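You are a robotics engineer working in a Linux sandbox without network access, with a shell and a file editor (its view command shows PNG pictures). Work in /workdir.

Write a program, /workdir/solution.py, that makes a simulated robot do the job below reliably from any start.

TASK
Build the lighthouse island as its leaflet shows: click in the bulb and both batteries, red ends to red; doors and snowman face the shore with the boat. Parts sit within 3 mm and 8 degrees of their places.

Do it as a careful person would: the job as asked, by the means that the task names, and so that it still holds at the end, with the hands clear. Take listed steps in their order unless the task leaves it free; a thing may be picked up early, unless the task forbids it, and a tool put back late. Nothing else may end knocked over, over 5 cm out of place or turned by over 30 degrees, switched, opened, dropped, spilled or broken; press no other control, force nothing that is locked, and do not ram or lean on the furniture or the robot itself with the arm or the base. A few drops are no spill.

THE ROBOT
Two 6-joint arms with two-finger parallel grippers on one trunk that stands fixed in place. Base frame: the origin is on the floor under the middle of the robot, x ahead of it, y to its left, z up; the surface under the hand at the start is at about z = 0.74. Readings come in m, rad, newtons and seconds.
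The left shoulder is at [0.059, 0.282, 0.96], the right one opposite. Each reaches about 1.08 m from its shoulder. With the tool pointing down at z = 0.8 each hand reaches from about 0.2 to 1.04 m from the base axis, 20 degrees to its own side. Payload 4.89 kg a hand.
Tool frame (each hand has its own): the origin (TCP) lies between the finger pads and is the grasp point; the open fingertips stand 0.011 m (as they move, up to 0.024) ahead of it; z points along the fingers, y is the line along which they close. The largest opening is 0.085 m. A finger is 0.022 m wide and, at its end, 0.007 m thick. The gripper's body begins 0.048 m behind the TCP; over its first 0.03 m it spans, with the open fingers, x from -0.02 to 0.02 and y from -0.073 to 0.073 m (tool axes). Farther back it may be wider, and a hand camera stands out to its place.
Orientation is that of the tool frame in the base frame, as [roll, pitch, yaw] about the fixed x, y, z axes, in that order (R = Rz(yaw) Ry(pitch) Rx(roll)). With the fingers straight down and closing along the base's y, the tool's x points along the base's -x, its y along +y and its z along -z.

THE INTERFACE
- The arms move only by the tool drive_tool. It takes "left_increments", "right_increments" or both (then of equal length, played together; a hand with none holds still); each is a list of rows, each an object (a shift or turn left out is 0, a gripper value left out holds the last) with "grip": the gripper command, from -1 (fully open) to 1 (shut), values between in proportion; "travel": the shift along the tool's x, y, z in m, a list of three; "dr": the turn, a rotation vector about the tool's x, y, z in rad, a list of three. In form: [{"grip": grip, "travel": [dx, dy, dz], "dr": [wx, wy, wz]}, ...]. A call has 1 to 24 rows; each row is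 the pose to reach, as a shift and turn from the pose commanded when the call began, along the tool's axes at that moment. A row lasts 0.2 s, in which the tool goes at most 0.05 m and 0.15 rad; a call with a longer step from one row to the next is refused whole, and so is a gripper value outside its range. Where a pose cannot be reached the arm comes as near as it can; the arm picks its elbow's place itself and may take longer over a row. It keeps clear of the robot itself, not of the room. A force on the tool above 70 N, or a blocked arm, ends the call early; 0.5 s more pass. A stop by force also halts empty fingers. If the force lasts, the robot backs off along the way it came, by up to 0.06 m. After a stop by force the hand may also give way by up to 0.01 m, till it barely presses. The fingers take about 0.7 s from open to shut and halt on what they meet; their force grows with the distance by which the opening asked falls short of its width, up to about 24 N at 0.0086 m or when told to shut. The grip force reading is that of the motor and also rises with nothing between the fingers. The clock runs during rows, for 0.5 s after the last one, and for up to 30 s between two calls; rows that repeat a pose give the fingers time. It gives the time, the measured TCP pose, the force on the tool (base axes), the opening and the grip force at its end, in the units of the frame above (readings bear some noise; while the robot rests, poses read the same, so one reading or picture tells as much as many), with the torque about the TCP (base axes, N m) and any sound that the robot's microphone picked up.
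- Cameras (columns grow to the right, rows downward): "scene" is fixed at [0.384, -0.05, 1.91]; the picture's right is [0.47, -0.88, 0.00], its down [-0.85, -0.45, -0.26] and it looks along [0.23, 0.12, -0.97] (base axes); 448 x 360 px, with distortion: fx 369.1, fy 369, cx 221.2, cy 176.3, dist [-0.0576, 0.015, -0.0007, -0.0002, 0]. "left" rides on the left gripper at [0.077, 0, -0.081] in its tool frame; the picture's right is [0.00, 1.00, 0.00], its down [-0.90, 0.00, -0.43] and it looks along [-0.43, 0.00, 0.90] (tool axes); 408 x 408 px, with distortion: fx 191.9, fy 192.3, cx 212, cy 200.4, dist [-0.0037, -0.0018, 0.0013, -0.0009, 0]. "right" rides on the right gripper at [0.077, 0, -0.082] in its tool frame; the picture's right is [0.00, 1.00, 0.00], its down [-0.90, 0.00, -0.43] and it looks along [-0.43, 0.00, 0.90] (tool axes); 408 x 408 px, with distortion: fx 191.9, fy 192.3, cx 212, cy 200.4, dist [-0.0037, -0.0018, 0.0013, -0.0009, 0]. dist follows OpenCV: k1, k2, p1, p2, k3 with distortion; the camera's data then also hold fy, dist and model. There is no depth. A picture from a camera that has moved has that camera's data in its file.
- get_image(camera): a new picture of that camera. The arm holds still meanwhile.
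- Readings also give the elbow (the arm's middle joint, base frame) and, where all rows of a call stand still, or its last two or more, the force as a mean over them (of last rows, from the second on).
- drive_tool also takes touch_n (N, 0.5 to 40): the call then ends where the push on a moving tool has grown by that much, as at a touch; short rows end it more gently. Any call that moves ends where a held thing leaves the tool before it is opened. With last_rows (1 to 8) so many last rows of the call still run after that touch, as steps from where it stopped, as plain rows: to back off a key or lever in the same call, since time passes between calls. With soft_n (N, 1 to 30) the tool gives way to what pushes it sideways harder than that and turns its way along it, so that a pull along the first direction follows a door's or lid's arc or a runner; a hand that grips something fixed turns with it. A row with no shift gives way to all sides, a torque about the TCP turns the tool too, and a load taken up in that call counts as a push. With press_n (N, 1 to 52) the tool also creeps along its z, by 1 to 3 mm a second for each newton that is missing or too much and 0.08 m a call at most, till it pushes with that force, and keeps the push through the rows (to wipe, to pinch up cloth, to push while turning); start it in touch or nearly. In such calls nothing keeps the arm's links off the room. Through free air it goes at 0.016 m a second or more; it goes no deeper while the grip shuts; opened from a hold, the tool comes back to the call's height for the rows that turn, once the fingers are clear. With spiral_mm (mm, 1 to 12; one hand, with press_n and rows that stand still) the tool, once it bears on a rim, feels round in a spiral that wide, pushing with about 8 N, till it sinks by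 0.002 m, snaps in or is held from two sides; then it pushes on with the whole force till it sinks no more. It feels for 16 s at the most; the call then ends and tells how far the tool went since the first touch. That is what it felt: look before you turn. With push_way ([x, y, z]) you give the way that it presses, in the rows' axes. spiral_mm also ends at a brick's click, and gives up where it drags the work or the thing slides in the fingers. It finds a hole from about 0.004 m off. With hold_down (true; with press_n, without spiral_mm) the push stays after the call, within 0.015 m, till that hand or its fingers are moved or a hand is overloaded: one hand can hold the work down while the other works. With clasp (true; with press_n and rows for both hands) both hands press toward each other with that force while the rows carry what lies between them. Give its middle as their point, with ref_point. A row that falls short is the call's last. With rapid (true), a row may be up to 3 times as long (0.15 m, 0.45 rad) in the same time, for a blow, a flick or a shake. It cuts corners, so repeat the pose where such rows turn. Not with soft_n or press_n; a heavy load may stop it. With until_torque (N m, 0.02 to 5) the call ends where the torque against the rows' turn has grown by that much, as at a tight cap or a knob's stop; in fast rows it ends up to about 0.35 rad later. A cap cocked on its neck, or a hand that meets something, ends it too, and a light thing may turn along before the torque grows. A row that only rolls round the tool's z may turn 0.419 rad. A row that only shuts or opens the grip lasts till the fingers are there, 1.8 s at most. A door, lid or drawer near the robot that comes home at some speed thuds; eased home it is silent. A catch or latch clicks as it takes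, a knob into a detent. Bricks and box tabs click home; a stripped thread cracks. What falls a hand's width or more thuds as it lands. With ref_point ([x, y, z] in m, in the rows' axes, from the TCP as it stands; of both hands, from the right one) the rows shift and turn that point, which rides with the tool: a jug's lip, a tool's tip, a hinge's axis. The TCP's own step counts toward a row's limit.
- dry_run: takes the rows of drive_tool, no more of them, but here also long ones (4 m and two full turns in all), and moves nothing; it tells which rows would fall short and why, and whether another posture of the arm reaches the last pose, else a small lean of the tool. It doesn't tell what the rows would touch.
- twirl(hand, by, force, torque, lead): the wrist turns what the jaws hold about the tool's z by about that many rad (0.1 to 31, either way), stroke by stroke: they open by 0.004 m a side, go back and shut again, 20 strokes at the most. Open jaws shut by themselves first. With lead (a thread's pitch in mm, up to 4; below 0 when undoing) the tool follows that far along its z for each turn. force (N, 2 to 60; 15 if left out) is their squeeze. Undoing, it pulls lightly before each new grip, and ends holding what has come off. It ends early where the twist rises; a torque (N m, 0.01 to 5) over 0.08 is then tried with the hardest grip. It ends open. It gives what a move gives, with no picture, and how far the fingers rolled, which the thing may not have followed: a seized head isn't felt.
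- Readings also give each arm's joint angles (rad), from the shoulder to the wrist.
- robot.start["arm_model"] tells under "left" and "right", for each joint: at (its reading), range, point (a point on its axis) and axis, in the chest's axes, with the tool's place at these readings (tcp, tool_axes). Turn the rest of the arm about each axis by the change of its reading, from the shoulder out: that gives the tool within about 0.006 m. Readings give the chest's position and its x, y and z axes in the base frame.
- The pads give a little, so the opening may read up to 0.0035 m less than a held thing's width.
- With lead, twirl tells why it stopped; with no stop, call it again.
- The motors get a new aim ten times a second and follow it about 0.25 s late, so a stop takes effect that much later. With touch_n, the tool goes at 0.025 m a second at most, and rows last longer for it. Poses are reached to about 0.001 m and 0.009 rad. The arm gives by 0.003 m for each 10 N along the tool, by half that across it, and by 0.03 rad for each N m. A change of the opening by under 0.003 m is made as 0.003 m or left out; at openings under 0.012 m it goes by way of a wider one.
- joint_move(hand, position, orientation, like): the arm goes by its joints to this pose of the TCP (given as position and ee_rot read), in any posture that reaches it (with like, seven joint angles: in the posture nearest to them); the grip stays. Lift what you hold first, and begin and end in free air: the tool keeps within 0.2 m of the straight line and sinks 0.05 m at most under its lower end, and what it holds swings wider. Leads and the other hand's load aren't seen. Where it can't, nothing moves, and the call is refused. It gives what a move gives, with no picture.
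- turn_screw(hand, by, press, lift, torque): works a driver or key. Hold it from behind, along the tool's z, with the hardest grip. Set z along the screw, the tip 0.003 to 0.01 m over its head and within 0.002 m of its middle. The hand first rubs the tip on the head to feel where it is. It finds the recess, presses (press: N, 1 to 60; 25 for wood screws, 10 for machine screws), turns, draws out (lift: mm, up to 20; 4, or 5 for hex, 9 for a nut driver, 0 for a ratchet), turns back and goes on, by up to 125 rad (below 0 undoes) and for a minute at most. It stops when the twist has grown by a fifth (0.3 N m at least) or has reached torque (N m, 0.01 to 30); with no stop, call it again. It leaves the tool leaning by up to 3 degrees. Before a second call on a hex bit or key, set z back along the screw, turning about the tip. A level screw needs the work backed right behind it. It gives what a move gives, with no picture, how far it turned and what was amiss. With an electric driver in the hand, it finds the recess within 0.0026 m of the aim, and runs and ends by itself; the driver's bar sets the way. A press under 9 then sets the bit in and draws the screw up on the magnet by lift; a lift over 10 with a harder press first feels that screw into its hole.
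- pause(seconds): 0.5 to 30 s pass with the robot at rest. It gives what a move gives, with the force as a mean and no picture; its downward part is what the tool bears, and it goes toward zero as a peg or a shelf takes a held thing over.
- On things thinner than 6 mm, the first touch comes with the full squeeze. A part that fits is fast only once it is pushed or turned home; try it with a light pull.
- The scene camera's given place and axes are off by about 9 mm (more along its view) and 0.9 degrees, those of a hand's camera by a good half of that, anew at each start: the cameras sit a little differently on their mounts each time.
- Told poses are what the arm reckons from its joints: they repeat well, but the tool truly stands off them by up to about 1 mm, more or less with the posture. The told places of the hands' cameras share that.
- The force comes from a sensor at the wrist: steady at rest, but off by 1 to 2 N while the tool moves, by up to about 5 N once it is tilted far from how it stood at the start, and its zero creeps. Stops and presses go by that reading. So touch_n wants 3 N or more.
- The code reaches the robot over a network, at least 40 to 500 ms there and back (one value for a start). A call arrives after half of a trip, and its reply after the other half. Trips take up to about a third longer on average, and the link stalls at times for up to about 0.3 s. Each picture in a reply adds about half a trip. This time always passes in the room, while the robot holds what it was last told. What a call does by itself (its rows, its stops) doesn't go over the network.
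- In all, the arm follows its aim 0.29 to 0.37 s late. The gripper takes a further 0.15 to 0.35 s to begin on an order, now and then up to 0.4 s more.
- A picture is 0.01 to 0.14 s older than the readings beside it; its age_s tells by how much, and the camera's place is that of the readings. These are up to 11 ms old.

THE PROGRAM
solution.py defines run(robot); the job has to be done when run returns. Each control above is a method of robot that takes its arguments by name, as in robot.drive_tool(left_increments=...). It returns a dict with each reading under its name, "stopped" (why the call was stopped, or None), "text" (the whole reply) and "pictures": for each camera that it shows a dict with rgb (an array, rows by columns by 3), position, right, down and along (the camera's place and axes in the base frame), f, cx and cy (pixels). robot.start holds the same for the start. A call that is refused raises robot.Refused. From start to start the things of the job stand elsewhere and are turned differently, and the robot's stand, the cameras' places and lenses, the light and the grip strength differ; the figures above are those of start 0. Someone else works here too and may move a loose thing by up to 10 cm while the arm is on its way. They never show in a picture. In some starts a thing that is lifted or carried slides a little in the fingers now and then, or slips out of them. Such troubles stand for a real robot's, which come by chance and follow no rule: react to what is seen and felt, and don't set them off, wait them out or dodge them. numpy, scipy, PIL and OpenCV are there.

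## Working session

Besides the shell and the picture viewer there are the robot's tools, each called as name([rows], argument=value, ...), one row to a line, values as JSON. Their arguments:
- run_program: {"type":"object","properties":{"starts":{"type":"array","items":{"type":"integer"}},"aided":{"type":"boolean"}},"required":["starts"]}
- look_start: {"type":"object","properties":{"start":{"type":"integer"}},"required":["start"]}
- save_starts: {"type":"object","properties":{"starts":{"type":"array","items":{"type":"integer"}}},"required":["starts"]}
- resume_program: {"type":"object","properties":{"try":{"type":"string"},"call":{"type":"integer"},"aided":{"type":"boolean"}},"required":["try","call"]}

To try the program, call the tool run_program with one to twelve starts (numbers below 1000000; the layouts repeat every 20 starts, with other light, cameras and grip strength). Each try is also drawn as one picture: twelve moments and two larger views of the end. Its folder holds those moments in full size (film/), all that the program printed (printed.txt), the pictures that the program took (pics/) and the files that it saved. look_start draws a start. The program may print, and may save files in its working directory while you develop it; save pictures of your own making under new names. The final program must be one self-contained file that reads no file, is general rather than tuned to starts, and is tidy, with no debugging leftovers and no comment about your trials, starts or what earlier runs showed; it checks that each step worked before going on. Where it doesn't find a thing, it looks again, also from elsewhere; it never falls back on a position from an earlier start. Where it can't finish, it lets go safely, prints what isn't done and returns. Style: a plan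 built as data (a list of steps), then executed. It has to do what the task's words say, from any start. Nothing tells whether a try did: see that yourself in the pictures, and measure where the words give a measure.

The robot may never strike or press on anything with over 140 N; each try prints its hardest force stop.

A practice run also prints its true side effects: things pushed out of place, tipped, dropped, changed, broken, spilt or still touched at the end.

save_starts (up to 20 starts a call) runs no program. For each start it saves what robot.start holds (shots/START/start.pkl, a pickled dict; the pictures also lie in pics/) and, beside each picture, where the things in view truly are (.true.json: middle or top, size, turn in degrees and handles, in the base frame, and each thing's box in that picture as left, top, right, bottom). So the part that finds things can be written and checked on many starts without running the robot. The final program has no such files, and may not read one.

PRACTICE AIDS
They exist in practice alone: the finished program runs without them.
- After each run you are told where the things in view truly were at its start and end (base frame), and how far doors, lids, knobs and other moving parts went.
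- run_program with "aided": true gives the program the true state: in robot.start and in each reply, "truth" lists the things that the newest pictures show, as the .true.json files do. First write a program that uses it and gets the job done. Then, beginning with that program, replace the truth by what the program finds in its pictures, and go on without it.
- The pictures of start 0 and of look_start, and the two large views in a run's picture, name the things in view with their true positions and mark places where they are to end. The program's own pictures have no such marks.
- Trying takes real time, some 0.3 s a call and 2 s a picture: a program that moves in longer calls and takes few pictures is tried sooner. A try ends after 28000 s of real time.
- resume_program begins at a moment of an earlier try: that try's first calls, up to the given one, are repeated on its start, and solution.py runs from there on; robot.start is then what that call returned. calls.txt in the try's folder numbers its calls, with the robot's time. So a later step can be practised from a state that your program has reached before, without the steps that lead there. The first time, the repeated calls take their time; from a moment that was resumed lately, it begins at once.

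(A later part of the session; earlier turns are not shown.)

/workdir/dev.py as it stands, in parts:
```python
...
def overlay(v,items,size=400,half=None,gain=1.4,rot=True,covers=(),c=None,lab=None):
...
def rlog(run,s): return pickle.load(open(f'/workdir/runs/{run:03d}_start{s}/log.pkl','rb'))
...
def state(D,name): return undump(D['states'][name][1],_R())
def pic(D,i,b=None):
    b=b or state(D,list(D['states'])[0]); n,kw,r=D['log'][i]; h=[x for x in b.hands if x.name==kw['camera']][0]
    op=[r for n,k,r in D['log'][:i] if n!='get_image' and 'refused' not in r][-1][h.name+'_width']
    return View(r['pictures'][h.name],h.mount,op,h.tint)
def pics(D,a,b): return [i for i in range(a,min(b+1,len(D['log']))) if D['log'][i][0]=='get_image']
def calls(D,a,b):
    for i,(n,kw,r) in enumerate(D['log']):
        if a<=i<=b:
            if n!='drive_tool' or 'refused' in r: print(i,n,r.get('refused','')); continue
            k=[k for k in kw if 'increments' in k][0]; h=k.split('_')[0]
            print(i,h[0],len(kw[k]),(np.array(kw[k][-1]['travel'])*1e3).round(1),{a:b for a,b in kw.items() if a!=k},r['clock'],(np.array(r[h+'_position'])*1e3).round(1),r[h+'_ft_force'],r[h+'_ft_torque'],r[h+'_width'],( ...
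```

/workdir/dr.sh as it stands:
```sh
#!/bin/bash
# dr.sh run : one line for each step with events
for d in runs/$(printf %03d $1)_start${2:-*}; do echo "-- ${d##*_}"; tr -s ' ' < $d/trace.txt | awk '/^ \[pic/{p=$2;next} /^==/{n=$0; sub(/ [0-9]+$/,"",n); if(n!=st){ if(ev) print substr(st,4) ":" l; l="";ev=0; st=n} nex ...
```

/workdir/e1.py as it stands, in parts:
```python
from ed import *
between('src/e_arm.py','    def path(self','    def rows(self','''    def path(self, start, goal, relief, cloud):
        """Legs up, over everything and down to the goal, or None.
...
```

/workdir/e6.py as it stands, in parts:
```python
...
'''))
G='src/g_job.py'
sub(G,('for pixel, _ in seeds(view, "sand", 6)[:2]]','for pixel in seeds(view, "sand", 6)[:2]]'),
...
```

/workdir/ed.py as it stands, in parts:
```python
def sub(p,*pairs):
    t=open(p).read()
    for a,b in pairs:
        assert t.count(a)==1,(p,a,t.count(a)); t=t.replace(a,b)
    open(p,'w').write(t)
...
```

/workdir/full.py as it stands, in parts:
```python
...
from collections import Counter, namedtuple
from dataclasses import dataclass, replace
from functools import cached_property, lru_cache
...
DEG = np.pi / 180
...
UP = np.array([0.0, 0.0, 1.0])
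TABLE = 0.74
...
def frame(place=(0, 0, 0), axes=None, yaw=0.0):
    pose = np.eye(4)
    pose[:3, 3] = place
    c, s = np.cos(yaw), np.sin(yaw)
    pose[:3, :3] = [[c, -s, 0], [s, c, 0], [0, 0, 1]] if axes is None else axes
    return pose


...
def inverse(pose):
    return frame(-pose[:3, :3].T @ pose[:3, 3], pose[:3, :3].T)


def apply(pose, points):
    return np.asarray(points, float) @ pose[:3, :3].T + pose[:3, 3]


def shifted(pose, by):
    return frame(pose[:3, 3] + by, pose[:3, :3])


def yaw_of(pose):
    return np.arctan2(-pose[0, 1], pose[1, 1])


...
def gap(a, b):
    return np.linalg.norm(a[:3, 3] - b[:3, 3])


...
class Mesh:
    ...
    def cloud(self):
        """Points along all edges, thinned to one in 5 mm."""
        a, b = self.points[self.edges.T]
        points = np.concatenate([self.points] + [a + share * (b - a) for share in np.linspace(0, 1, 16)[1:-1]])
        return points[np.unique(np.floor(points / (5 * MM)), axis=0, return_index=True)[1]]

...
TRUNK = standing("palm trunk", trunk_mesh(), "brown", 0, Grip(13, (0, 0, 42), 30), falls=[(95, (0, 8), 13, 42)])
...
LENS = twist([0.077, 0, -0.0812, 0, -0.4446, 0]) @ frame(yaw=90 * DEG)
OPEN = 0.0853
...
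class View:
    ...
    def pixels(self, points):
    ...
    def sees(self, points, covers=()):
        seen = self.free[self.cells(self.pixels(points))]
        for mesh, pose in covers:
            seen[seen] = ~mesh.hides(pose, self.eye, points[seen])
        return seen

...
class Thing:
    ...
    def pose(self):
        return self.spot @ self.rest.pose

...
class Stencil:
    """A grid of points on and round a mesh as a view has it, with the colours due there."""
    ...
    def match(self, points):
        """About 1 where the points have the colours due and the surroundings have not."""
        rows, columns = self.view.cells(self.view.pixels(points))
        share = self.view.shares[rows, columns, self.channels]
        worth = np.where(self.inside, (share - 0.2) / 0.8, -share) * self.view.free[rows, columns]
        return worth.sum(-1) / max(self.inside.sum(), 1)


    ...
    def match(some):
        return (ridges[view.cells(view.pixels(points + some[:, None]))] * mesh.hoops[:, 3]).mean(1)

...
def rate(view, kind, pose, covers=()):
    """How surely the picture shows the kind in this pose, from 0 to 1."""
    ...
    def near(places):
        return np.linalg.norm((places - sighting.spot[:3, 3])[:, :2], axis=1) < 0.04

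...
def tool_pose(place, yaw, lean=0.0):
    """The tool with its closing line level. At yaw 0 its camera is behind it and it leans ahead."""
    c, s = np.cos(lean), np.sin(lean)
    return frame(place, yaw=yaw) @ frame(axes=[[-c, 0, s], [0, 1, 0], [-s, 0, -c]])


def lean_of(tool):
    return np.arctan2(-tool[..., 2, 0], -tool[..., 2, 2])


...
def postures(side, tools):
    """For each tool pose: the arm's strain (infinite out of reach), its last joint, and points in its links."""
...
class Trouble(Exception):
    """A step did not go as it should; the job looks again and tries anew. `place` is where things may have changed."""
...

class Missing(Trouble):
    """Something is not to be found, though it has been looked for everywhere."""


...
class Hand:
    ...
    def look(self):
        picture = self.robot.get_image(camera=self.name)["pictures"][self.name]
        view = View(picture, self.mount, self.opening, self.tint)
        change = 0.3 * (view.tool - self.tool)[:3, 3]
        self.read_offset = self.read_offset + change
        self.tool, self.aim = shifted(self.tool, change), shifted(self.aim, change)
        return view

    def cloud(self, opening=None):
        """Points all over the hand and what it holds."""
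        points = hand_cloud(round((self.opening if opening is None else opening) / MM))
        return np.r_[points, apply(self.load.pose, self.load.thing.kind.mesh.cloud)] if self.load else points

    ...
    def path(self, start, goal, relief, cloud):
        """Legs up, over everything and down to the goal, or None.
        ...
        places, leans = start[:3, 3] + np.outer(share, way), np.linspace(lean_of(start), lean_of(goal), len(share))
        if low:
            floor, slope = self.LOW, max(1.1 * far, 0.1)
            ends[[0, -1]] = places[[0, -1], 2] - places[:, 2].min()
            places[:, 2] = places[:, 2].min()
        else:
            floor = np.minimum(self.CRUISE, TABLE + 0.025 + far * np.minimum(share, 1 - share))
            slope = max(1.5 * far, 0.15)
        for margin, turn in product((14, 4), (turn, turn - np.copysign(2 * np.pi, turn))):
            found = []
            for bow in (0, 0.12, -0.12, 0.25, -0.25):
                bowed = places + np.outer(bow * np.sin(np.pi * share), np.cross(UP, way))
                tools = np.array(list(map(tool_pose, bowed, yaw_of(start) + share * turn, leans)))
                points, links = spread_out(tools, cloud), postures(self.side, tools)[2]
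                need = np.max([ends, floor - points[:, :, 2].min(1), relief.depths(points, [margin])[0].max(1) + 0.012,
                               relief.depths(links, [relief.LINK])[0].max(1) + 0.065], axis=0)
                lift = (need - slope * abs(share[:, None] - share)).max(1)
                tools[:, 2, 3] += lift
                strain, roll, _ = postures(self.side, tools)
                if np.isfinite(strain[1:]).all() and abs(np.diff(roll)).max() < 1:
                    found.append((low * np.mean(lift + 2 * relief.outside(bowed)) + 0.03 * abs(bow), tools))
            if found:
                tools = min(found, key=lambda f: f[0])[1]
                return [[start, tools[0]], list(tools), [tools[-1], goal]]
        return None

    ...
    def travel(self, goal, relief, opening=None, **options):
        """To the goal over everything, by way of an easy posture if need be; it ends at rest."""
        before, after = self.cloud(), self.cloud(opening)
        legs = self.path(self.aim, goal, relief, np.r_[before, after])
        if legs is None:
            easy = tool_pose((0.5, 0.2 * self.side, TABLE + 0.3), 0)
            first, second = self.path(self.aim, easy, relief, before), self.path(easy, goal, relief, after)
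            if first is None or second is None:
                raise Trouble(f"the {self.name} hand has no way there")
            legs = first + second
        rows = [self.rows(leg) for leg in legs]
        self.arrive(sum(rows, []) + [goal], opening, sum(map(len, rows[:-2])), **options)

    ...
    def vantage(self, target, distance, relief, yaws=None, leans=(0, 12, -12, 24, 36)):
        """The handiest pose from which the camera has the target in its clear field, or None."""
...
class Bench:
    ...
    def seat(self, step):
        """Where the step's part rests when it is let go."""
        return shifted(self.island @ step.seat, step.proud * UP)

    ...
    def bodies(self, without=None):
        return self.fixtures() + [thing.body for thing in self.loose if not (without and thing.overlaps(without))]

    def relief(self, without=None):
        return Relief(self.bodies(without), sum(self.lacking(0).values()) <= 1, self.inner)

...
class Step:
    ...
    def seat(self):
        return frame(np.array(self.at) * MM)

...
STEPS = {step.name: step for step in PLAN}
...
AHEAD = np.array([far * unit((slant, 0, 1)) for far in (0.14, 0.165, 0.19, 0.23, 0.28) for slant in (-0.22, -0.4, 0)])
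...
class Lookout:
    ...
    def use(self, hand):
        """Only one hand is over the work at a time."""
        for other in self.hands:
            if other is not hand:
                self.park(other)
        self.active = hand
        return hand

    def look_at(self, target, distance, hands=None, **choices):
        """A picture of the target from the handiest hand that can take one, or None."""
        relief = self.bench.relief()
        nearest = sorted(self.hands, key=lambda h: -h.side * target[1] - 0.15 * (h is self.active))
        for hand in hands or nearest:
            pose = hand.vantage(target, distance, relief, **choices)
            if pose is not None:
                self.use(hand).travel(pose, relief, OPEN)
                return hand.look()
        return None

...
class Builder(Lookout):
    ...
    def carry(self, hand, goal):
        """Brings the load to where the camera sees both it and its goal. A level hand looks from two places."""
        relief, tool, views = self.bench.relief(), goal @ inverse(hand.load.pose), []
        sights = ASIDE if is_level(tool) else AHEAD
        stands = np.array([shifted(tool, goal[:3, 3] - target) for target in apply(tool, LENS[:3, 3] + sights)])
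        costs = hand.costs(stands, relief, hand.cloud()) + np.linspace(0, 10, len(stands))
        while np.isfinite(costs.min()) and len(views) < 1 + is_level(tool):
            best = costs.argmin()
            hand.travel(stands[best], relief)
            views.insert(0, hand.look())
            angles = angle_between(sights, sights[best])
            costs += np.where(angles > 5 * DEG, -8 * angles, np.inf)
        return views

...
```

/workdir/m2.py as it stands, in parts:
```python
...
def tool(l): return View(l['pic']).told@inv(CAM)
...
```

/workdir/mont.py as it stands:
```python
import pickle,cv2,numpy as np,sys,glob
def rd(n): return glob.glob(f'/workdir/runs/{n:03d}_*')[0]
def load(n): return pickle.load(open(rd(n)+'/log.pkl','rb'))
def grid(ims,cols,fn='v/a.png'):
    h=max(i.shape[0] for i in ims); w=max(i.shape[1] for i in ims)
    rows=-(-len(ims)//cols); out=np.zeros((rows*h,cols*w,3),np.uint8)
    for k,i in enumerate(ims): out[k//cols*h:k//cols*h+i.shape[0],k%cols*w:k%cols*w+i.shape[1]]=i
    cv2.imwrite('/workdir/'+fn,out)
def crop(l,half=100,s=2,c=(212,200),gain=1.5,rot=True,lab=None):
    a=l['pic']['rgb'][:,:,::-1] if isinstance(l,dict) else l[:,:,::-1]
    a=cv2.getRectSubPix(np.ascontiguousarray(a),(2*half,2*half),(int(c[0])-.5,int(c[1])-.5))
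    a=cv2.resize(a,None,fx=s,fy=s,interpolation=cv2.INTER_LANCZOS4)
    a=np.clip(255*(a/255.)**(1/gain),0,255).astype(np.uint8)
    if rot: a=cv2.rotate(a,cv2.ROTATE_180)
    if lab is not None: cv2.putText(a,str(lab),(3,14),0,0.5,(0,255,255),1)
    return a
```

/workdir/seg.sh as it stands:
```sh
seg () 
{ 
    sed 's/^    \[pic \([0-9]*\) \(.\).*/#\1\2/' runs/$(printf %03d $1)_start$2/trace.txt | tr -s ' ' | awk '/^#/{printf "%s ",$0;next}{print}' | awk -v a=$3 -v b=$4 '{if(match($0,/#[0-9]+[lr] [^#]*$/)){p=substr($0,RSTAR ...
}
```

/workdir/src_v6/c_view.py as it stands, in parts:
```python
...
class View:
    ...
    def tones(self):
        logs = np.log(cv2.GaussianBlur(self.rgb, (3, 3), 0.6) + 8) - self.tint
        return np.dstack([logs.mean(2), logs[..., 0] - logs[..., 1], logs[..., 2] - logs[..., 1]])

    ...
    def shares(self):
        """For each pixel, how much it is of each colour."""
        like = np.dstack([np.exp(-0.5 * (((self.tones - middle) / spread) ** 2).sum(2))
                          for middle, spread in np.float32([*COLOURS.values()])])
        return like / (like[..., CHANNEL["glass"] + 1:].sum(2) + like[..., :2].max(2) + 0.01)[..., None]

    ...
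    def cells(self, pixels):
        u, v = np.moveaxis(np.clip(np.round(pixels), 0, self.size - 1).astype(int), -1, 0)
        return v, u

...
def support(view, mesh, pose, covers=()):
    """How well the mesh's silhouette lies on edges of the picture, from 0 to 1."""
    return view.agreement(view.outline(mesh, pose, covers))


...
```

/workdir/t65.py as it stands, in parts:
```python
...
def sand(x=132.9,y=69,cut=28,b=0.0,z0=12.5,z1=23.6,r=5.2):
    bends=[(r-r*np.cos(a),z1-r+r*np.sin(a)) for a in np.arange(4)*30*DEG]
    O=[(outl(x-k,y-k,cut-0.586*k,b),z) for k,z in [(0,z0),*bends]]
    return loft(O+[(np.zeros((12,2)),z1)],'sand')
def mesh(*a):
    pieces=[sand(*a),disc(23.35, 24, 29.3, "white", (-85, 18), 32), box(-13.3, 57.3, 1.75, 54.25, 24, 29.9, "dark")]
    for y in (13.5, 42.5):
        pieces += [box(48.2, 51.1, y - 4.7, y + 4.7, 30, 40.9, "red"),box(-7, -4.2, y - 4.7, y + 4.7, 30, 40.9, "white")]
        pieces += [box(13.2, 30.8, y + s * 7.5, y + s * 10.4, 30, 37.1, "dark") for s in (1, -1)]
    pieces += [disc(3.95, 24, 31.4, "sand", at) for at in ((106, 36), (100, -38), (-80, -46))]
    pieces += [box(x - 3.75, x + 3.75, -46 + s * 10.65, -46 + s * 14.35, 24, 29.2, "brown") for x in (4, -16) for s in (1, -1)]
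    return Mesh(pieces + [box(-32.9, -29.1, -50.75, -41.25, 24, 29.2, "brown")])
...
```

```bash
cd /workdir && ./dr.sh 35 "*" 330 22
```

```text
-- start220
front battery: |r0 0.58 DROP[ 2.02 0.96 34.2 ]#81 ST(17d,0.64) |r0S 0.64 RESTAGE ST(0d,0.6) |r0 0.6
cottage: |r0 0.66 <cottage is not as it was seen #139> ST(0d,0.73) |r0 0.73
widest ring: |r0 0.7 DROP[ 1.07 -0.7 16.77]#193 ST(0d,0.62) |r0S 0.62
narrowest ring: |r0 0.69 DROP[ 4.48 9.59 26.9 ]#270 ST(31d,0.14) ST(0d,0.49) |r2 0.49 ST(0d,0.54) |r1 0.54 ST(0d,0.64) |r0 0.64
dome: |r0 0.8 DROP[-0.02 1.99 30.8 ]#401 ST(0d,0.61) |r0S 0.61
back palm trunk: |r0 0.67 DROP[ 10.5 -10.66 22.34]#436 ST(0d,0.61) |r0S 0.61
front palm trunk: |r0 0.68 DROP[ 0.01 1.53 29.13]#471 ST(0d,0.61) |r0S 0.61
front palm crown: |r0 0.76 DROP[ 1.88 -7.91 23.94]#523 ST(0d,0.13) ST(4d,0.53) |r1 0.53 |r0 0.73 <right hand has no way there #563> |r0 0.75
-- start221
back battery: |r0 0.69 <battery slipped out of the fingers #53> ST(0d,0.64) |r0 0.64
front battery: |r0 0.71 DROP[ 1.86 0.35 37.24]#96 ST(16d,0.65) |r0S 0.65 RESTAGE ST(0d,0.61) |r0 0.61
cottage: |r0 0.65 DROP[ 4.91 -0.87 16.64]#168 ST(5d,0.47) |r0S 0.47 RESTAGE ST(0d,0.7) |r0 0.7
roof: |r0 0.8 <roof slipped out of the fingers #228> |r0 0.82
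widest ring: |r0 0.74 DROP[-11.46 1.91 27.67]#266 ST(9d,0.62) |r0S 0.62 RESTAGE ST(0d,0.72) |r0 0.72
medium ring: |r0 0.72 <medium ring slipped out of the fingers #334> ST(0d,0.72) |r0 0.72
narrowest ring: |r0 0.75 <narrowest ring is not as it was seen #373> ST(0d,0.74) |r0 0.74
bulb: |r0 0.75 DROP[ 4.57 3.13 26.16]#417 ST(27d,0.72) |r0S 0.72 RESTAGE <bulb is not as it was seen #433> ST(26d,0.73) |r0S 0.73 RESTAGE SLID0.01 ST(0d,0.71) |r0 0.71
pane: |r0 0.79 <pane slipped out of the fingers #493> |r0 0.76
back palm trunk: |r0 0.67 DROP[-1.31 1.33 30.86]#530 ST(0d,0.64) |r0S 0.64
front palm crown: |r0 0.72 <front palm crown has turned in the fingers #589> |r0 0.71
snowman: |r0 0.6 DROP[-1.64 8.3 24.05]#627 ST(0d,0.3) ST(0d,0.47) |r0S 0.47 s s s s s
boat: |r0 0.48 s
front palm crown: <front palm crown is out of place #707> ST(0d,0.68) |r0S 0.68
-- start222
back battery: |r0 0.69 <battery slipped out of the fingers #53> ST(0d,0.63) |r0 0.63
cottage: |r0 0.72 DROP[-3.39 -2.51 25. ]#119 ST(0d,0.46) |r0S 0.46
wide ring: |r0 0.78 <wide ring is not as it was seen #181> |r0 0.82 DROP[ 2. -0. 17.85]#191 ST(8d,0.79) |r0S 0.79 RESTAGE |r0 0.77
medium ring: |r0 0.78 DROP[-1.03 -1.45 16.92]#239 ST(0d,0.51) |r0S 0.51
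bulb: |r0 0.68 DROP[18.52 4.93 32.23]#315 ST(42d,0.59) |r0S 0.59 RESTAGE |r0 0.72
back palm crown: |r0 0.73 DROP[-1.72 -5.51 33.68]#429 ST(0d,0.15) ST(18d,0.55) |r1 0.55 <fingers missed the palm crown #452> ST(0d,0.53) |r1 0.53 |r0 0.74
front palm crown: |r0 0.74 DROP[-5.39 0.22 27.9 ]#498 ST(0d,0.15) ST(0d,0.71) |r0 0.71
boat: |r0 0.56 s s s
-- start223
widest ring: |r0 0.73 DROP[-1.28 -1.59 19.64]#140 ST(0d,0.76) |r0S 0.76
medium ring: |r0 0.84 <medium ring is not as it was seen #185> |r0 0.77
narrowest ring: |r0 0.78 DROP[-0.66 -0.28 31.03]#220 ST(0d,0.46) |r0S 0.46
pane: |r0 0.83 DROP[-1.03 -0.17 22.73]#291 ST(0d,0.62) |r0S 0.62
dome: |r0 0.83 SLID0.41 DROP[-0.4 -3.68 15.74]#324 ST(0d,0.58) |r0S 0.58
back palm trunk: |r0 0.74 DROP[-4. 1.91 30.68]#357 ST(0d,0.29) ST(0d,0.27) ST(0d,0.33) ST(0d,0.14) ST(2d,0.31) ST(0d,0.) ST(0d,0.2) ST(0d,0.19) ST(0d,0.) ST(0d,0.28) |r0 0.73
front palm trunk: ST(0d,0.21) ST(1d,0.3) <PRINT no palm trunk is to be seen #643>
-- start224
back battery: |r0 0.57 DROP[ 3.67 9.17 31.12]#55 ST(0d,0.19) ST(50d,0.65) |r0S 0.65 RESTAGE |r0 0.62
front battery: ST(0d,0.66) |r0 0.66
cottage: |r0 0.61 DROP[ 0.16 1.6 29.48]#155 ST(20d,0.58) |r0S 0.58 RESTAGE ST(0d,0.7) |r0 0.7
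narrowest ring: |r0 0.69 DROP[-3.31 12.14 30.26]#291 ST(0d,0.15) ST(0d,0.5) |r3 0.5 ST(0d,0.73) |r0 0.73
gallery: |r0 0.63 DROP[ 1.67 1.1 26.84]#356 ST(0d,0.56) |r0S 0.56
bulb: |r0 0.73 DROP[-1.48 7.59 25.3 ]#392 <right hand has no way there #392> <right hand has no way there #392> <right hand has no way there #392> <right hand has no way there #392> <right hand has no way there #392> <right hand has no way there #392> <right hand has no way there #392> <right hand has no way there #392> <right h
-- start225
back battery: |r0 0.78 <island anew 0.87 [-80.44 -33.5 ] -2.57 #59> DROP[-3.95 1.25 38.16]#61 ST(17d,0.57) |r0S 0.57 RESTAGE ST(0d,0.62) |r0 0.62
narrow ring: |r0 0.71 DROP[ 5.23 -4.74 27.35]#230 ST(0d,0.48) |r2S 0.48 ST(0d,0.65) |r1 0.65 |r0 0.72
pane: ST(0d,0.07) |r0 0.81
dome: |r0 0.69 DROP[-0.69 -0.51 16. ]#378 ST(0d,0.53) |r0S 0.53
front palm trunk: |r0 0.67 DROP[-0.1 0.55 33.42]#424 ST(0d,0.66) |r0S 0.66
back palm crown: |r0 0.68 DROP[-4.42 2.29 31.59]#457 ST(0d,0.22) ST(26d,0.37) |r1S 0.37 <palm crown cannot be got at #488> ST(38d,0.37) |r1S 0.37 <palm crown cannot be got at #496> ST(0d,0.23) ST(26d,0.31) ST(27d,0.38) |r1S 0.38 <palm crown cannot be got at #621> ST(27d,0.39) |r1S 0.39 <palm crown cannot be got at #629> ST(0d,0.
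front palm crown: ST(0d,0.17) ST(0d,0.13) <PRINT no palm crown is to be seen #884>
-- start226
back battery: |r0 0.66 DROP[-12.68 1.09 26.75]#55 ST(14d,0.64) |r0S 0.64 RESTAGE |r0 0.68
wide ring: |r0 0.74 DROP[-4.97 -5.39 30.62]#180 |r0 0.76
narrow ring: |r0 0.79 DROP[-3.51 2.46 18.71]#224 ST(9d,0.55) |r0S 0.55 RESTAGE |r0 0.74
narrowest ring: |r0 0.72 DROP[ 0.36 7.03 28.61]#271 ST(0d,0.17) ST(23d,0.19) ST(0d,0.04) ST(23d,0.28) ST(20d,0.31) <PRINT no narrowest ring is to be seen #411>
-- start227
roof: |r0 0.84 DROP[-1.84 0.63 22.14]#121 ST(0d,0.77) |r0 0.77
narrow ring: |r0 0.7 DROP[ 7.36 2.74 23.05]#199 ST(22d,0.34) |r1S 0.34 SLID0.06 ST(0d,0.59) |r2 0.59 ST(0d,0.59) |r1 0.59 |r0 0.72
narrowest ring: |r0 0.75 DROP[-0.29 -2.45 23.61]#293 ST(0d,0.46) |r0S 0.46
gallery: |r0 0.55 DROP[-2.16 -5.52 21.93]#326 ST(0d,0.54) |r0S 0.54
pane: |r0 0.79 DROP[ 0.31 1.85 18.53]#387 ST(0d,0.5) ST(0d,0.09) |r0S 0.5
front palm trunk: |r0 0.64 DROP[-0.13 -0.71 25.98]#454 ST(0d,0.65) |r0S 0.65
snowman: |r0 0.61 DROP[ 5.9 13.53 16.77]#522 ST(23d,0.52) |r0S 0.52 RESTAGE ST(0d,0.62) |r0 0.62
```

```bash
cd /workdir && cat > t89.py <<'EOF'
from dev import *
import sys
D=rlog(35,int(sys.argv[1])); n=int(sys.argv[2])
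calls(D,n-6,n+1)
k=[k for k in D['states'] if k.startswith('@') and int(k[1:])<=n][-1]; print(k)
b=state(D,k); h=b.active; R=b.bench.relief()
print(h.name,h.aim[:3,3],yaw_of(h.aim)/DEG,lean_of(h.aim)/DEG,h.opening,h.load and h.load.thing.kind.name,[ (o.name,o.tool[:3,3]) for o in b.hands])
for dz in (0,0.01,0.03,0.06,-0.02,-0.05): print(dz,postures(h.side,shifted(h.aim,dz*UP)[None])[:2])
print([r[h.name+'_joint angles'] for n_,k_,r in D['log'][:n+1] if h.name+'_joint angles' in r][-1])
EOF
python t89.py 224 392; python t89.py 220 563; . ./seg.sh; seg 35 220 555 570
```

```text
386 r 3 [ 3.6  1.  33.4] {'touch_n': 7} 749.8 [823.7 -10.9 766.6] [0.6, -0.2, 0.6] [0.01, 0.07, 0.06] 0.0279  
387 r 1 [0. 0. 0.] {} 751.1 [823.7 -10.9 766.6] [0.4, -0.3, 0.6] [0.03, 0.04, 0.06] 0.0145  
388 get_image 
389 r 20 [  30.9  343.8 -165.8] {} 756.2 [477.5 -24.  929. ] [-3.9, -2.4, 0.6] [0.23, -0.16, 0.53] 0.0145  
390 get_image 
391 r 5 [-12.9 -10.5 -15. ] {} 758.2 [491.2 -10.8 917.8] [-4.4, -3.0, 0.9] [0.29, -0.16, 0.59] 0.0145  
392 get_image 
393 r 7 [ 36.  -56.   16.4] {'touch_n': 7} 763.4 [541.6 -43.1 952.1] [-4.1, -1.9, 0.5] [0.19, -0.15, 0.59] 0.0145  
@382
left [ 0.54  -0.061  0.987] 76.09042323411305 19.97633942439815 0.0848 None [('left', array([ 0.54 , -0.061,  0.987])), ('right', array([ 0.358, -0.52 ,  1.029]))]
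0 (array([0.]), array([2.051]))
0.01 (array([0.]), array([2.051]))
0.03 (array([0.]), array([2.051]))
0.06 (array([0.]), array([2.051]))
-0.02 (array([0.]), array([2.051]))
-0.05 (array([0.]), array([2.051]))
[-0.763, -0.492, 0.0, 2.225, 1.731, 1.569, -0.761]
557 r 11 [ 94.6   3.1 -52.9] {} 1190.0 [ 591.5 -214.5  931.2] [0.5, -0.2, -0.3] [-0.01, 0.02, -0.02] 0.0853  
558 get_image 
559 r 6 [-24.1  -5.9 115.8] {} 1193.1 [ 613.3 -226.   815.2] [0.4, -0.1, 0.7] [-0.04, 0.01, 0.01] 0.0279  
560 get_image 
561 r 3 [-0.1  0.2 33.2] {'touch_n': 7} 1195.7 [ 613.  -226.   782.2] [0.2, -0.1, 0.6] [-0.02, -0.01, 0.01] 0.0279  
562 r 1 [0. 0. 0.] {} 1197.2 [ 613.  -226.   782.3] [0.4, -0.5, 0.6] [0.04, 0.02, 0.0] 0.0141  
563 get_image 
564 r 9 [ 31.3 -30.4 -13.8] {} 1201.1 [ 575.9 -248.3  795.7] [-0.1, -0.7, 0.4] [0.07, -0.06, 0.01] 0.0141  
@563
right [ 0.613 -0.226  0.782] -12.918099858392 -0.0 0.0141 palm crown [('left', array([0.359, 0.52 , 1.03 ])), ('right', array([ 0.613, -0.226,  0.782]))]
0 (array([0.]), array([0.333]))
0.01 (array([0.]), array([0.333]))
0.03 (array([0.]), array([0.333]))
0.06 (array([0.]), array([0.333]))
-0.02 (array([0.]), array([0.333]))
-0.05 (array([0.]), array([0.333]))
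[0.105, 0.539, 0.0, 1.904, 2.443, 1.567, 0.332]
#554r #558r thing 0 [ 0.61 -0.23 0.74] 0.73
route right 0.43 -12.84 -0. 0. 14.
#560r refind palm crown 0.68 [0.28 0.15] -0.08
gripped palm crown 14.1 [-0.06 -0.57 0.37] [ 0.4 -0.5 0.6]
#563r held [0.19 0.1 0.36] 0.76
PRINT front palm crown: the right hand has no way there
TROUBLE the right hand has no way there
#565r bare 275 0.99
load 0.9
put down palm crown [ 0.53 -0.23] -0.96 -0.23 [ 0.3 -0.6 0.5]
```

```bash
cd /workdir && python t89.py 224 398 | tail -14; cat > t90.py <<'EOF'
from dev import *
import full
D=rlog(35,220); b=state(D,'@563'); h=b.active; R=b.bench.relief(); step=STEPS['front palm crown']
print(R.complete, b.bench.island[:3,3], yaw_of(b.bench.island)/DEG)
for turn in step.turns:
    goal=b.bench.island@step.seat@frame(yaw=turn)
    tool=goal@inverse(h.load.pose); sights=AHEAD
    stands = np.array([shifted(tool, goal[:3, 3] - target) for target in apply(tool, LENS[:3, 3] + sights)])
    costs = h.costs(stands, R, h.cloud()) + np.linspace(0, 10, len(stands))
    s=stands[costs.argmin()]
    easy = tool_pose((0.5, 0.2 * h.side, TABLE + 0.3), 0)
    print(round(yaw_of(tool)/DEG),costs.min(),s[:3,3],postures(h.side,s[None])[:2],h.path(h.aim,s,R,h.cloud()) is not None,h.path(h.aim,easy,R,h.cloud()) is not None,h.path(easy,s,R,h.cloud()) is not None)
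EOF
python t90.py
```

```text
394 r 2 [0. 0. 0.] {} 764.8 [541.6 -43.  952. ] [-4.0, -1.8, 0.7] [0.21, -0.15, 0.58] 0.0248  
395 r 2 [39.8 -0.1 -3.6] {} 765.9 [542.  -42.8 992.7] [-4.0, -2.0, 0.6] [0.2, -0.15, 0.57] 0.0248  
396 r 1 [0. 0. 0.] {} 767.2 [540.7 -43.1 992.7] [-3.8, -2.5, 0.9] [0.26, -0.16, 0.52] 0.0  
397 r 3 [54.8 -0.1 -4.9] {} 768.5 [ 539.4  -44.5 1046.9] [-4.0, -2.3, 0.9] [0.27, -0.16, 0.56] 0.0  
398 r 18 [ 28.8  62.  506.1] {} 779.1 [ 359.2 -520.  1029.7] [0.7, 0.5, 0.1] [-0.03, 0.1, 0.02] 0.0  
@397
right [ 0.542 -0.043  1.047] 76.08413669590298 -84.86125792680402 0.0 None [('left', array([0.36 , 0.52 , 1.029])), ('right', array([ 0.54 , -0.044,  1.047]))]
0 (array([inf]), array([-0.065]))
0.01 (array([inf]), array([-0.065]))
0.03 (array([inf]), array([-0.065]))
0.06 (array([inf]), array([-0.065]))
-0.02 (array([inf]), array([-0.065]))
-0.05 (array([0.67]), array([-0.065]))
[-0.761, -0.494, 0.0, 2.225, 1.731, 1.571, -0.759]
True [0.646 0.071 0.74 ] 44.55186857422127
-1 1.9442952354268825 [0.791 0.113 0.883] (array([0.972]), array([0.496])) False True False
51 2.3184168346934246 [0.76  0.133 0.877] (array([0.179]), array([-0.364])) True True True
102 2.6110855413431033 [0.736 0.155 0.908] (array([0.234]), array([-1.226])) True True True
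153 2.142857142857143 [0.707 0.133 0.908] (array([0.]), array([-2.127])) True True True
-155 inf [0.701 0.094 0.883] (array([inf]), array([-3.062])) False True False
-104 0.0 [0.733 0.068 0.883] (array([0.]), array([2.277])) True True True
-52 0.0 [0.773 0.076 0.883] (array([0.]), array([1.366])) True True True
```

```bash
cd /workdir && cat > e9.py <<'EOF'
from ed import *
sub('src/a_geom.py',('''from dataclasses import''','''from contextlib import suppress
from dataclasses import'''))
sub('src/e_arm.py',('''class Missing(Trouble):''','''class NoWay(Trouble):
    """No path leads the hand to a pose."""


class Missing(Trouble):'''),
('''raise Trouble(f"the {self.name} hand has no way there")''','''raise NoWay(f"the {self.name} hand has no way there")'''),
('''        for margin, turn in product((14, 4), (turn, turn - np.copysign(2 * np.pi, turn))):
''','''        unstrained = 1 if np.isfinite(postures(self.side, start[None])[0][0]) else len(share) // 3
        for margin, turn in product((14, 4), (turn, turn - np.copysign(2 * np.pi, turn))):
'''),('''np.isfinite(strain[1:]).all()''','''np.isfinite(strain[unstrained:]).all()'''))
sub('src/g_job.py',('''                self.use(hand).travel(pose, relief, OPEN)
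                return hand.look()
''','''                with suppress(NoWay):
                    self.use(hand).travel(pose, relief, OPEN)
                    return hand.look()
'''),('''            hand.travel(stands[best], relief)
            views.insert(0, hand.look())
''','''            with suppress(NoWay):
                hand.travel(stands[best], relief)
                views.insert(0, hand.look())
'''))
EOF
python e9.py && ./build.sh && cat > t90.py <<'EOF'
from dev import *
import full
D=rlog(35,224); b=state(D,'@397'); h=b.active; R=b.bench.relief()
for g in (tool_pose((0.36, 0.52 * h.side, TABLE + 0.29), 0),tool_pose((0.5, 0.2 * h.side, TABLE + 0.3), 0),h.vantage(np.array([.54,-.04,TABLE]),0.28,R,yaws=np.array([0,15,-15])*DEG)):
    L=h.path(h.aim,g,R,h.cloud()); print(L is not None and postures(h.side,np.array(L[1]))[0].round(1))
EOF
python t90.py; . ./seg.sh; seg 35 223 355 420 | grep -v "^lag" | head -30; python cr.py 60 35:223:360,362,364,366,368,370,372,374:0.666,-0.068,0.772
```

```text
[inf 0.7 0.1 0.  0.  0.  0.  0.  0.  0.  0.  0.  0.  0.  0.  0.  0.  0.  0.  0.  0.  0.  0.  0.  0.  0.  0.  0.  0.  0.  0.  0.  0.  0.  0.  0.  0.  0.  0.
 0.  0. ]
[inf inf inf 0.8 0.5 0.3 0.2 0.1 0.  0.  0.  0.  0.  0.  0.  0.  0.  0.  0.  0.  0.  0.  0.  0.  0.  0.  0.  0.  0.  0.  0.  0.  0.  0.  0.  0.  0.  0.  0.
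 0.  0. ]
[inf inf inf 1.  0.6 0.4 0.2 0.1 0.  0.  0.  0.  0.  0.  0.  0.  0.  0.  0.  0.  0.  0.  0.  0.  0.  0.  0.  0.  0.  0.  0.  0.  0.  0.  0.  0.  0.  0.  0.
 0.  0. ]
#355l held [-0.32 0.24 0. ] 0.76
#357l load 0.83
island [-0.6 -0.06] -0.07 0.83
DROP back palm trunk [-4. 1.91 30.68]
PRINT back palm trunk: the palm trunk slipped out of the fingers
TROUBLE the palm trunk slipped out of the fingers
#367r #369r #371r #373r study palm trunk 3 1 [ 0.67 -0.07 0.76] 0. 0.29
#375r #377r #379r #381r #383r study palm trunk 3 1 [ 0.67 -0.07 0.76] 0. 0.27
#385r #387r #389r #391r #393r study palm trunk 3 1 [ 0.67 -0.07 0.76] 0. 0.33
```

```bash
cd /workdir && cat > t91.py <<'EOF'
# t91.py run start studyN... : the views of a study with its result drawn
from dev import *
import sys
D=rlog(int(sys.argv[1]),int(sys.argv[2])); ims=[]
for n in map(int,sys.argv[3:]):
    b,sighting,k,thing=state(D,'study%d'%n)
    idx=pics(D,n-14,n)[-k:]
    for i in idx:
        v=pic(D,i,b); ims.append(overlay(v,[thing.body],size=400,half=70,c=np.round(v.pixels(apply(thing.pose,thing.kind.mesh.middle))).astype(int),lab=f'{i} {thing.score:.2f} {rate(v,thing.kind,thing.pose,b.bench.bodies(sighting)):.2f}',covers=b.bench.bodies(sighting)))
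grid(ims,3)
EOF
python t91.py 35 223 373 393
```

```text
(no output)
```

View /workdir/v/a.png

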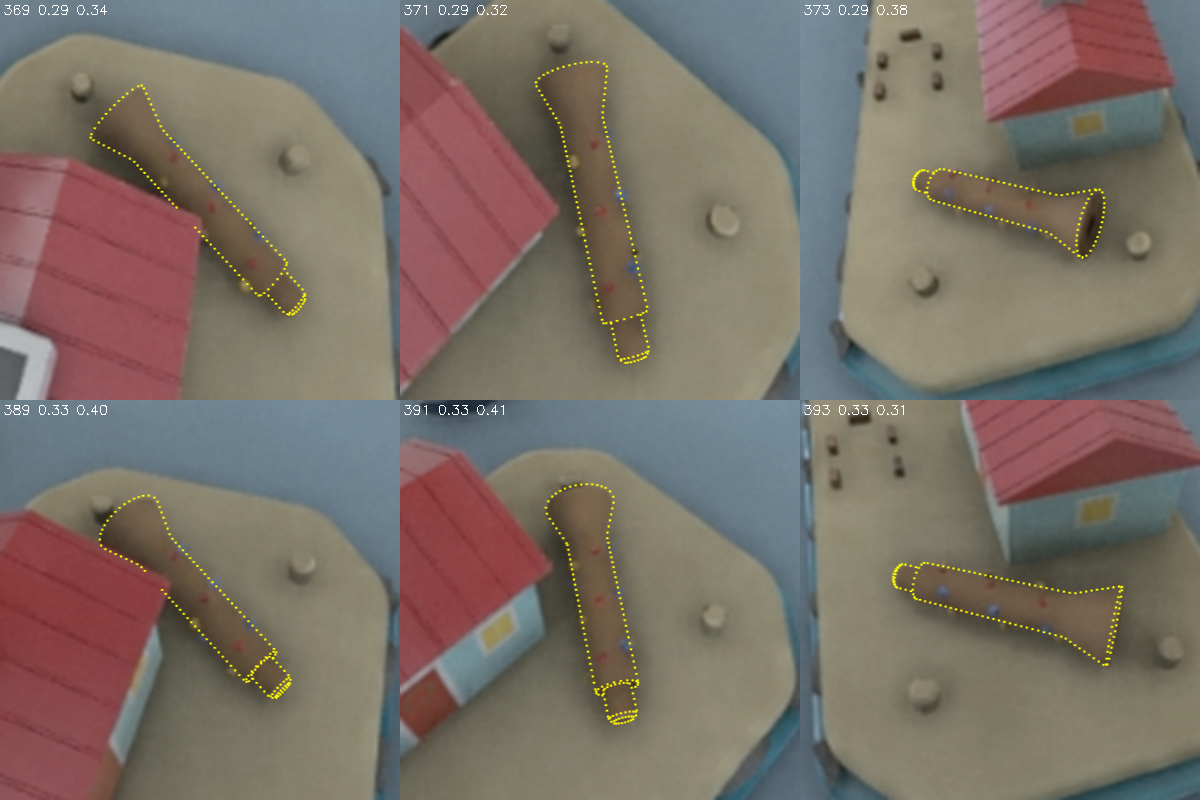

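```bash
cd /workdir && sed -n 140,275p src/c_view.py; cat > t92.py <<'EOF'
from dev import *
import sys
D=rlog(int(sys.argv[1]),int(sys.argv[2])); ims=[]
for n in map(int,sys.argv[3:]):
    b,sighting,k,thing=state(D,'study%d'%n)
    for i in pics(D,n-14,n)[-k:]:
        v=pic(D,i,b); C=b.bench.bodies(sighting); s=Stencil(v,thing.kind,thing.pose); r,c=v.cells(v.pixels(s.points))
        sh=v.shares[r,c,s.channels]
        print(i,'looks %.2f sup %.2f in %.2f out %.2f'%(s.match(s.points),support(v,thing.kind.mesh,thing.pose,C),sh[s.inside].mean(),sh[~s.inside].mean()),np.median(v.tones[r,c][s.inside],0),np.median(v.tones[r,c][~s.inside],0))
EOF
python t92.py 35 223 373 383 393
```

```text
            edge = np.repeat(np.arange(len(shown)), count)
            share = ((np.arange(len(edge)) - (np.cumsum(count) - count)[edge] + 0.5) / count[edge])[:, None]
            a, b = mesh.points[mesh.edges[shown[edge]].T]
            points, way, shade = a + share * (b - a), (end - start)[edge], np.zeros(len(edge))
            weight = length[edge] / count[edge] / spacing
            telling = np.where((first != second)[shown[edge]] & self.rim(mesh, pose, points, way), 1, 0.3)
        seen = self.sees(apply(pose, points), [(mesh, pose), *covers])
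        return Outline(points[seen], self.pixels(apply(pose, points[seen])), unit(way)[seen, ::-1] * (1, -1),
                       weight[seen], telling[seen], shade[seen])

    def rim(self, mesh, pose, points, ways):
        """Which points of an outline have the background on one side."""
        if not len(points):
            return np.zeros(0, bool)
        beside = self.pixels(apply(pose, points)) + np.array([1, -1])[:, None, None] * unit(ways)[:, ::-1] * (1, -1)
        depths = mesh.cast(apply(inverse(pose), self.eye), self.rays(beside.reshape(-1, 2)) @ pose[:3, :3])[0]
        return np.isinf(depths).reshape(2, -1).any(0)

    def snap(self, outline, reach):
        """The offset to the likeliest edge or line along each normal, and its contrast."""
        steps = np.arange(-reach - 2, reach + 2.01, 0.5)
        line = outline.pixels[:, None] + steps[:, None] * outline.normals[:, None]
        along = (outline.normals[:, ::-1] * (1, -1))[:, None]
        profile = sum(self.sample(line + k * along) for k in (-1, 0, 1)) / 3
        slope = np.linalg.norm(profile[:, 4:-2] - profile[:, 2:-4], axis=2) / np.sqrt(3)
        ridge = (2 * profile[:, 3:-3] - profile[:, 6:] - profile[:, :-6]).mean(2)
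        signal = np.where(outline.shade[:, None], np.maximum(ridge * outline.shade[:, None], 0), slope)
        before, here, after, steps = signal[:, :-2], signal[:, 1:-1], signal[:, 2:], steps[4:-4]
        merit = np.where((here >= before) & (here > after), np.sqrt(here) * np.exp(-1.4 * (steps / reach) ** 2), 0)
        best = np.arange(len(line)), merit.argmax(1)
        bend = np.minimum(before[best] - 2 * here[best] + after[best], -1e-6)
        found = merit[best] > 0
        return found * (steps[best[1]] + 0.25 * (before[best] - after[best]) / bend), found * here[best]

    def agreement(self, outline):
        if not len(outline.points):
            return 0.0
        offset, contrast = self.snap(outline, 2.5)
        weight = outline.weight * outline.telling
        return weight @ (np.exp(-(offset / 0.9) ** 2) * np.clip((contrast - 1.5) / 4, 0, 1)) / (weight.sum() + 2)

    def traced(self, mesh, pose):
        """The outline moved onto the picture's edges; a thing that keeps its place in the hand keeps them."""
        outline = self.outline(mesh, pose)
        if not len(outline.points):
            return outline
        offset, contrast = self.snap(outline, 2.5)
        return outline._replace(pixels=outline.pixels + offset[:, None] * outline.normals,
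                                weight=outline.weight * np.clip((contrast - 1.5) / 4, 0, 1))


def fit_edges(sights, spread, reaches):
    """Finds the numbers x, each about zero with its spread, that lay meshes on the edges in pictures.

    A sight is (view, mesh, covers, place), where place(x) gives the mesh's pose."""
    spread = np.asarray(spread, float)
    basis = np.diag(spread)[spread > 0]
    x = np.zeros(len(basis))
    for reach in reaches:
        misses, slopes, weights = [], [], []
        for view, mesh, covers, place in sights:
            outline = view.outline(mesh, place(x @ basis), covers)
            if len(outline.points):
                offset, contrast = view.snap(outline, reach)
                nudged = np.array([apply(place(x @ basis + 0.01 * b), outline.points) for b in basis])
                slopes.append(((view.pixels(nudged) - outline.pixels) * outline.normals).sum(2).T / 0.01)
                misses.append(offset)
                weights.append(outline.weight * np.clip((contrast - 2.5) / 8, 0, 1))
        if not misses:
            break
        miss, slope, weight = np.concatenate(misses), np.concatenate(slopes), np.concatenate(weights)
        step = np.zeros(len(x))
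        for scale in (1, 0.5, 0.3, 0.3, 0.3):
            trust = weight / (1 + ((slope @ step - miss) / (scale * reach)) ** 2) ** 2
            step = np.linalg.solve(slope.T @ (slope * trust[:, None]) + np.eye(len(x)), slope.T @ (trust * miss) - x)
        x += step
    return x @ basis


def refine(mesh, pose, views, spread, covers=(), reaches=(4, 3, 2, 1.5), pivot=None):
    """The pose fitted to the pictures; it shifts and turns along the pivot's axes."""
    pivot = frame(pose[:3, 3]) if pivot is None else pivot
    rest = inverse(pivot) @ pose

    def place(x):
        return pivot @ twist(x) @ rest

    return place(fit_edges([(view, mesh, covers, place) for view in views], spread, reaches))


def support(view, mesh, pose, covers=()):
    """How well the mesh's silhouette lies on edges of the picture, from 0 to 1."""
    return view.agreement(view.outline(mesh, pose, covers))


def firm_support(view, mesh, pose, covers=()):
    """The lesser support of the edges that run along the mesh and across it; a shift either way shows in it."""
    outline = view.outline(mesh, pose, covers)
    along = unit(view.pixels(apply(pose, outline.points + (MM, 0, 0))) - outline.pixels)
    across = abs((along * outline.normals).sum(1)) > 0.5
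    return min(view.agreement(outline._replace(weight=outline.weight * chosen)) for chosen in (across, ~across))


def edge_match(view, outline, poses):
    """For each pose, how well the outline's points then lie on edges that run their way."""
    cells = view.cells(view.pixels(outline.points @ poses[:, :3, :3].transpose(0, 2, 1) + poses[:, None, :3, 3]))
    x, y = outline.normals.T
    edge = (view.slopes[cells] * np.c_[x * x, x * y, y * y]).sum(2)
    weight = outline.weight * outline.telling
    return (np.where(outline.shade, view.ridges(TABLE)[cells] * outline.shade, edge) * view.free[cells]) @ weight / (
        weight.sum() + 2)


def locate(view, mesh, pose, pivot, ranges, covers=(), tries=3):
    """The likeliest poses, refined, within ranges of shift and turn along the pivot's axes."""
    ranges, rest = np.array(ranges, float), inverse(pivot) @ pose
    pitch = max(gap(view.pose, pose) / view.focal[0], ranges[:3].max() / 12)
    size = np.linalg.norm(apply(rest, mesh.points), axis=1).max()
    counts = np.ceil(ranges / np.repeat((pitch, 2 * pitch / size), 3)).astype(int)
    steps = [np.linspace(-r, r, 2 * count + 1) for r, count in zip(ranges, counts)]
    shifts = np.array([frame(shift) for shift in product(*steps[:3])])
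    found = []
    for turn in product(*steps[3:]):
        turned = twist((0, 0, 0, *turn)) @ rest
        poses = pivot @ shifts @ turned
        scores = edge_match(view, view.outline(mesh, pivot @ turned, covers, 4), poses)
        found += [(scores[k], poses[k]) for k in np.argsort(-scores)[:20]]
    best = []
    for _, pose in sorted(found, key=lambda f: -f[0]):
        if len(best) < tries and all(abs(untwist(inverse(other) @ pose) * np.repeat((1, size), 3)).max() > 2.5 * pitch
                                     for other in best):
            best.append(pose)
    return [refine(mesh, pose, [view], ranges / 2, covers, (2.5, 2, 1.5), pivot) for pose in best]
369 looks 0.42 sup 0.53 in 0.84 out 0.15 [-0.525  0.431 -0.41 ] [-0.186  0.271 -0.342]
371 looks 0.36 sup 0.54 in 0.83 out 0.24 [-0.489  0.436 -0.422] [-0.299  0.266 -0.342]
373 looks 0.43 sup 0.59 in 0.83 out 0.23 [-0.405  0.418 -0.393] [-0.394  0.268 -0.343]
379 looks 0.34 sup 0.48 in 0.85 out 0.25 [-0.555  0.436 -0.426] [-0.372  0.265 -0.342]
381 looks 0.20 sup 0.51 in 0.86 out 0.26 [-0.594  0.433 -0.427] [-0.375  0.264 -0.344]
383 looks 0.40 sup 0.61 in 0.86 out 0.28 [-0.562  0.421 -0.383] [-0.478  0.267 -0.343]
389 looks 0.40 sup 0.63 in 0.81 out 0.15 [-0.612  0.437 -0.424] [-0.252  0.266 -0.338]
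391 looks 0.42 sup 0.64 in 0.83 out 0.23 [-0.534  0.434 -0.434] [-0.307  0.268 -0.343]
393 looks 0.35 sup 0.52 in 0.85 out 0.29 [-0.521  0.427 -0.406] [-0.478  0.265 -0.341]
```

```bash
cd /workdir && cat > t93.py <<'EOF'
from dev import *
import sys
rows=[]
for d in sorted(glob.glob('runs/03[135]_start*')):
    try: D=pickle.load(open(d+'/log.pkl','rb'))
    except Exception as e: continue
    if 'back palm trunk' not in D['states']: continue
    b=state(D,'back battery'); T=[t for t in b.bench.loose if t.kind is TRUNK]
    per={}
    for i in pics(D,8,48):
        v=pic(D,i,b)
        for t in T:
            if v.sees(apply(t.pose,t.kind.mesh.cloud[::5]),b.bench.bodies(t)).all() and gap(v.pose,t.pose)<0.36:
                s=Stencil(v,TRUNK,t.pose); r,c=v.cells(v.pixels(s.points)); per.setdefault('far',[]).append(np.median(v.tones[r,c][s.inside],0))
    n=D['states']['back palm trunk'][0]; b=state(D,'back palm trunk'); T=[t for t in b.bench.loose if t.kind is TRUNK]
    v=pic(D,pics(D,n+1,n+9)[0],b); t=min(T,key=lambda t:gap(t.pose,v.pose))
    s=Stencil(v,TRUNK,t.pose); r,c=v.cells(v.pixels(s.points)); near=np.median(v.tones[r,c][s.inside],0)
    v=pic(D,pics(D,9,20)[0],b); P_=apply(b.bench.island,np.array([(x,y,0.024) for x in np.linspace(.07,.12,8) for y in np.linspace(-.02,.02,8)])); sand=np.median(v.tones[v.cells(v.pixels(P_))],0)
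    far=np.array(per.get('far',[[0,0,0]]))
    print(d[-12:],'near',near.round(2),'far',far.min(0).round(2),far.max(0).round(2),'sand',sand.round(2))
EOF
python t93.py
```

```text
031_start100 near [-0.58  0.39 -0.37] far [-0.55  0.36 -0.38] [-0.52  0.4  -0.35] sand [-0.18  0.26 -0.36]
031_start102 near [-0.63  0.38 -0.36] far [-0.68  0.37 -0.38] [-0.54  0.4  -0.29] sand [-0.05  0.26 -0.35]
031_start103 near [-0.67  0.4  -0.39] far [-0.77  0.39 -0.36] [-0.57  0.41 -0.32] sand [-0.12  0.27 -0.37]
031_start104 near [-0.66  0.43 -0.42] far [-0.71  0.32 -0.43] [-0.34  0.43 -0.23] sand [-0.17  0.27 -0.36]
031_start105 near [-0.83  0.41 -0.42] far [-0.91  0.37 -0.4 ] [-0.61  0.41 -0.37] sand [ 0.    0.26 -0.36]
031_start106 near [-0.81  0.42 -0.39] far [-0.79  0.36 -0.4 ] [-0.58  0.41 -0.3 ] sand [-0.04  0.26 -0.35]
031_start107 near [-0.77  0.4  -0.38] far [-0.64  0.35 -0.38] [-0.44  0.41 -0.27] sand [ 0.04  0.27 -0.35]
031_start108 near [-0.67  0.42 -0.41] far [-0.7   0.33 -0.4 ] [-0.62  0.43 -0.34] sand [ 0.09  0.26 -0.35]
031_start109 near [-0.62  0.41 -0.41] far [-0.85  0.4  -0.45] [-0.45  0.43 -0.38] sand [ 0.25  0.27 -0.37]
031_start110 near [-0.45  0.46 -0.46] far [-0.7   0.36 -0.4 ] [-0.67  0.42 -0.29] sand [-0.04  0.26 -0.36]
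031_start111 near [-0.71  0.38 -0.38] far [-0.8   0.35 -0.42] [-0.36  0.41 -0.28] sand [-0.05  0.27 -0.36]
033_start162 near [-0.59  0.38 -0.35] far [-0.58  0.36 -0.35] [-0.43  0.38 -0.27] sand [-0.02  0.26 -0.36]
033_start163 near [-0.72  0.4  -0.38] far [-0.74  0.37 -0.41] [-0.57  0.41 -0.34] sand [-0.07  0.27 -0.37]
033_start165 near [-0.66  0.38 -0.35] far [-0.68  0.37 -0.37] [-0.48  0.4  -0.32] sand [-0.12  0.26 -0.36]
033_start168 near [-0.64  0.42 -0.4 ] far [-0.84  0.34 -0.4 ] [-0.73  0.42 -0.34] sand [ 0.1   0.26 -0.35]
033_start171 near [-0.7   0.38 -0.35] far [-0.77  0.34 -0.42] [-0.57  0.42 -0.26] sand [-0.02  0.26 -0.35]
033_start173 near [-0.82  0.39 -0.38] far [-0.7   0.38 -0.36] [-0.69  0.38 -0.35] sand [-0.06  0.26 -0.36]
033_start174 near [-0.83  0.4  -0.4 ] far [-0.63  0.4  -0.34] [-0.63  0.4  -0.34] sand [-0.01  0.26 -0.35]
033_start177 near [-0.6   0.42 -0.41] far [-0.59  0.38 -0.36] [-0.41  0.4  -0.32] sand [ 0.05  0.27 -0.36]
033_start179 near [-0.84  0.41 -0.39] far [-0.68  0.37 -0.4 ] [-0.53  0.42 -0.32] sand [ 0.03  0.27 -0.37]
035_start220 near [-0.54  0.4  -0.39] far [-0.6   0.4  -0.38] [-0.48  0.4  -0.35] sand [-0.13  0.26 -0.35]
035_start221 near [-0.82  0.38 -0.35] far [-0.71  0.38 -0.4 ] [-0.56  0.41 -0.35] sand [-0.06  0.27 -0.35]
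035_start222 near [-0.52  0.4  -0.38] far [-0.62  0.39 -0.41] [-0.54  0.42 -0.33] sand [-0.01  0.27 -0.37]
035_start223 near [-0.8  0.4 -0.4] far [-0.7   0.38 -0.39] [-0.38  0.41 -0.35] sand [-0.06  0.27 -0.36]
035_start225 near [-0.8   0.41 -0.4 ] far [-0.92  0.38 -0.38] [-0.67  0.41 -0.33] sand [-0.05  0.25 -0.34]
035_start227 near [-0.69  0.39 -0.39] far [-0.7   0.34 -0.41] [-0.49  0.41 -0.31] sand [ 0.02  0.27 -0.35]
```

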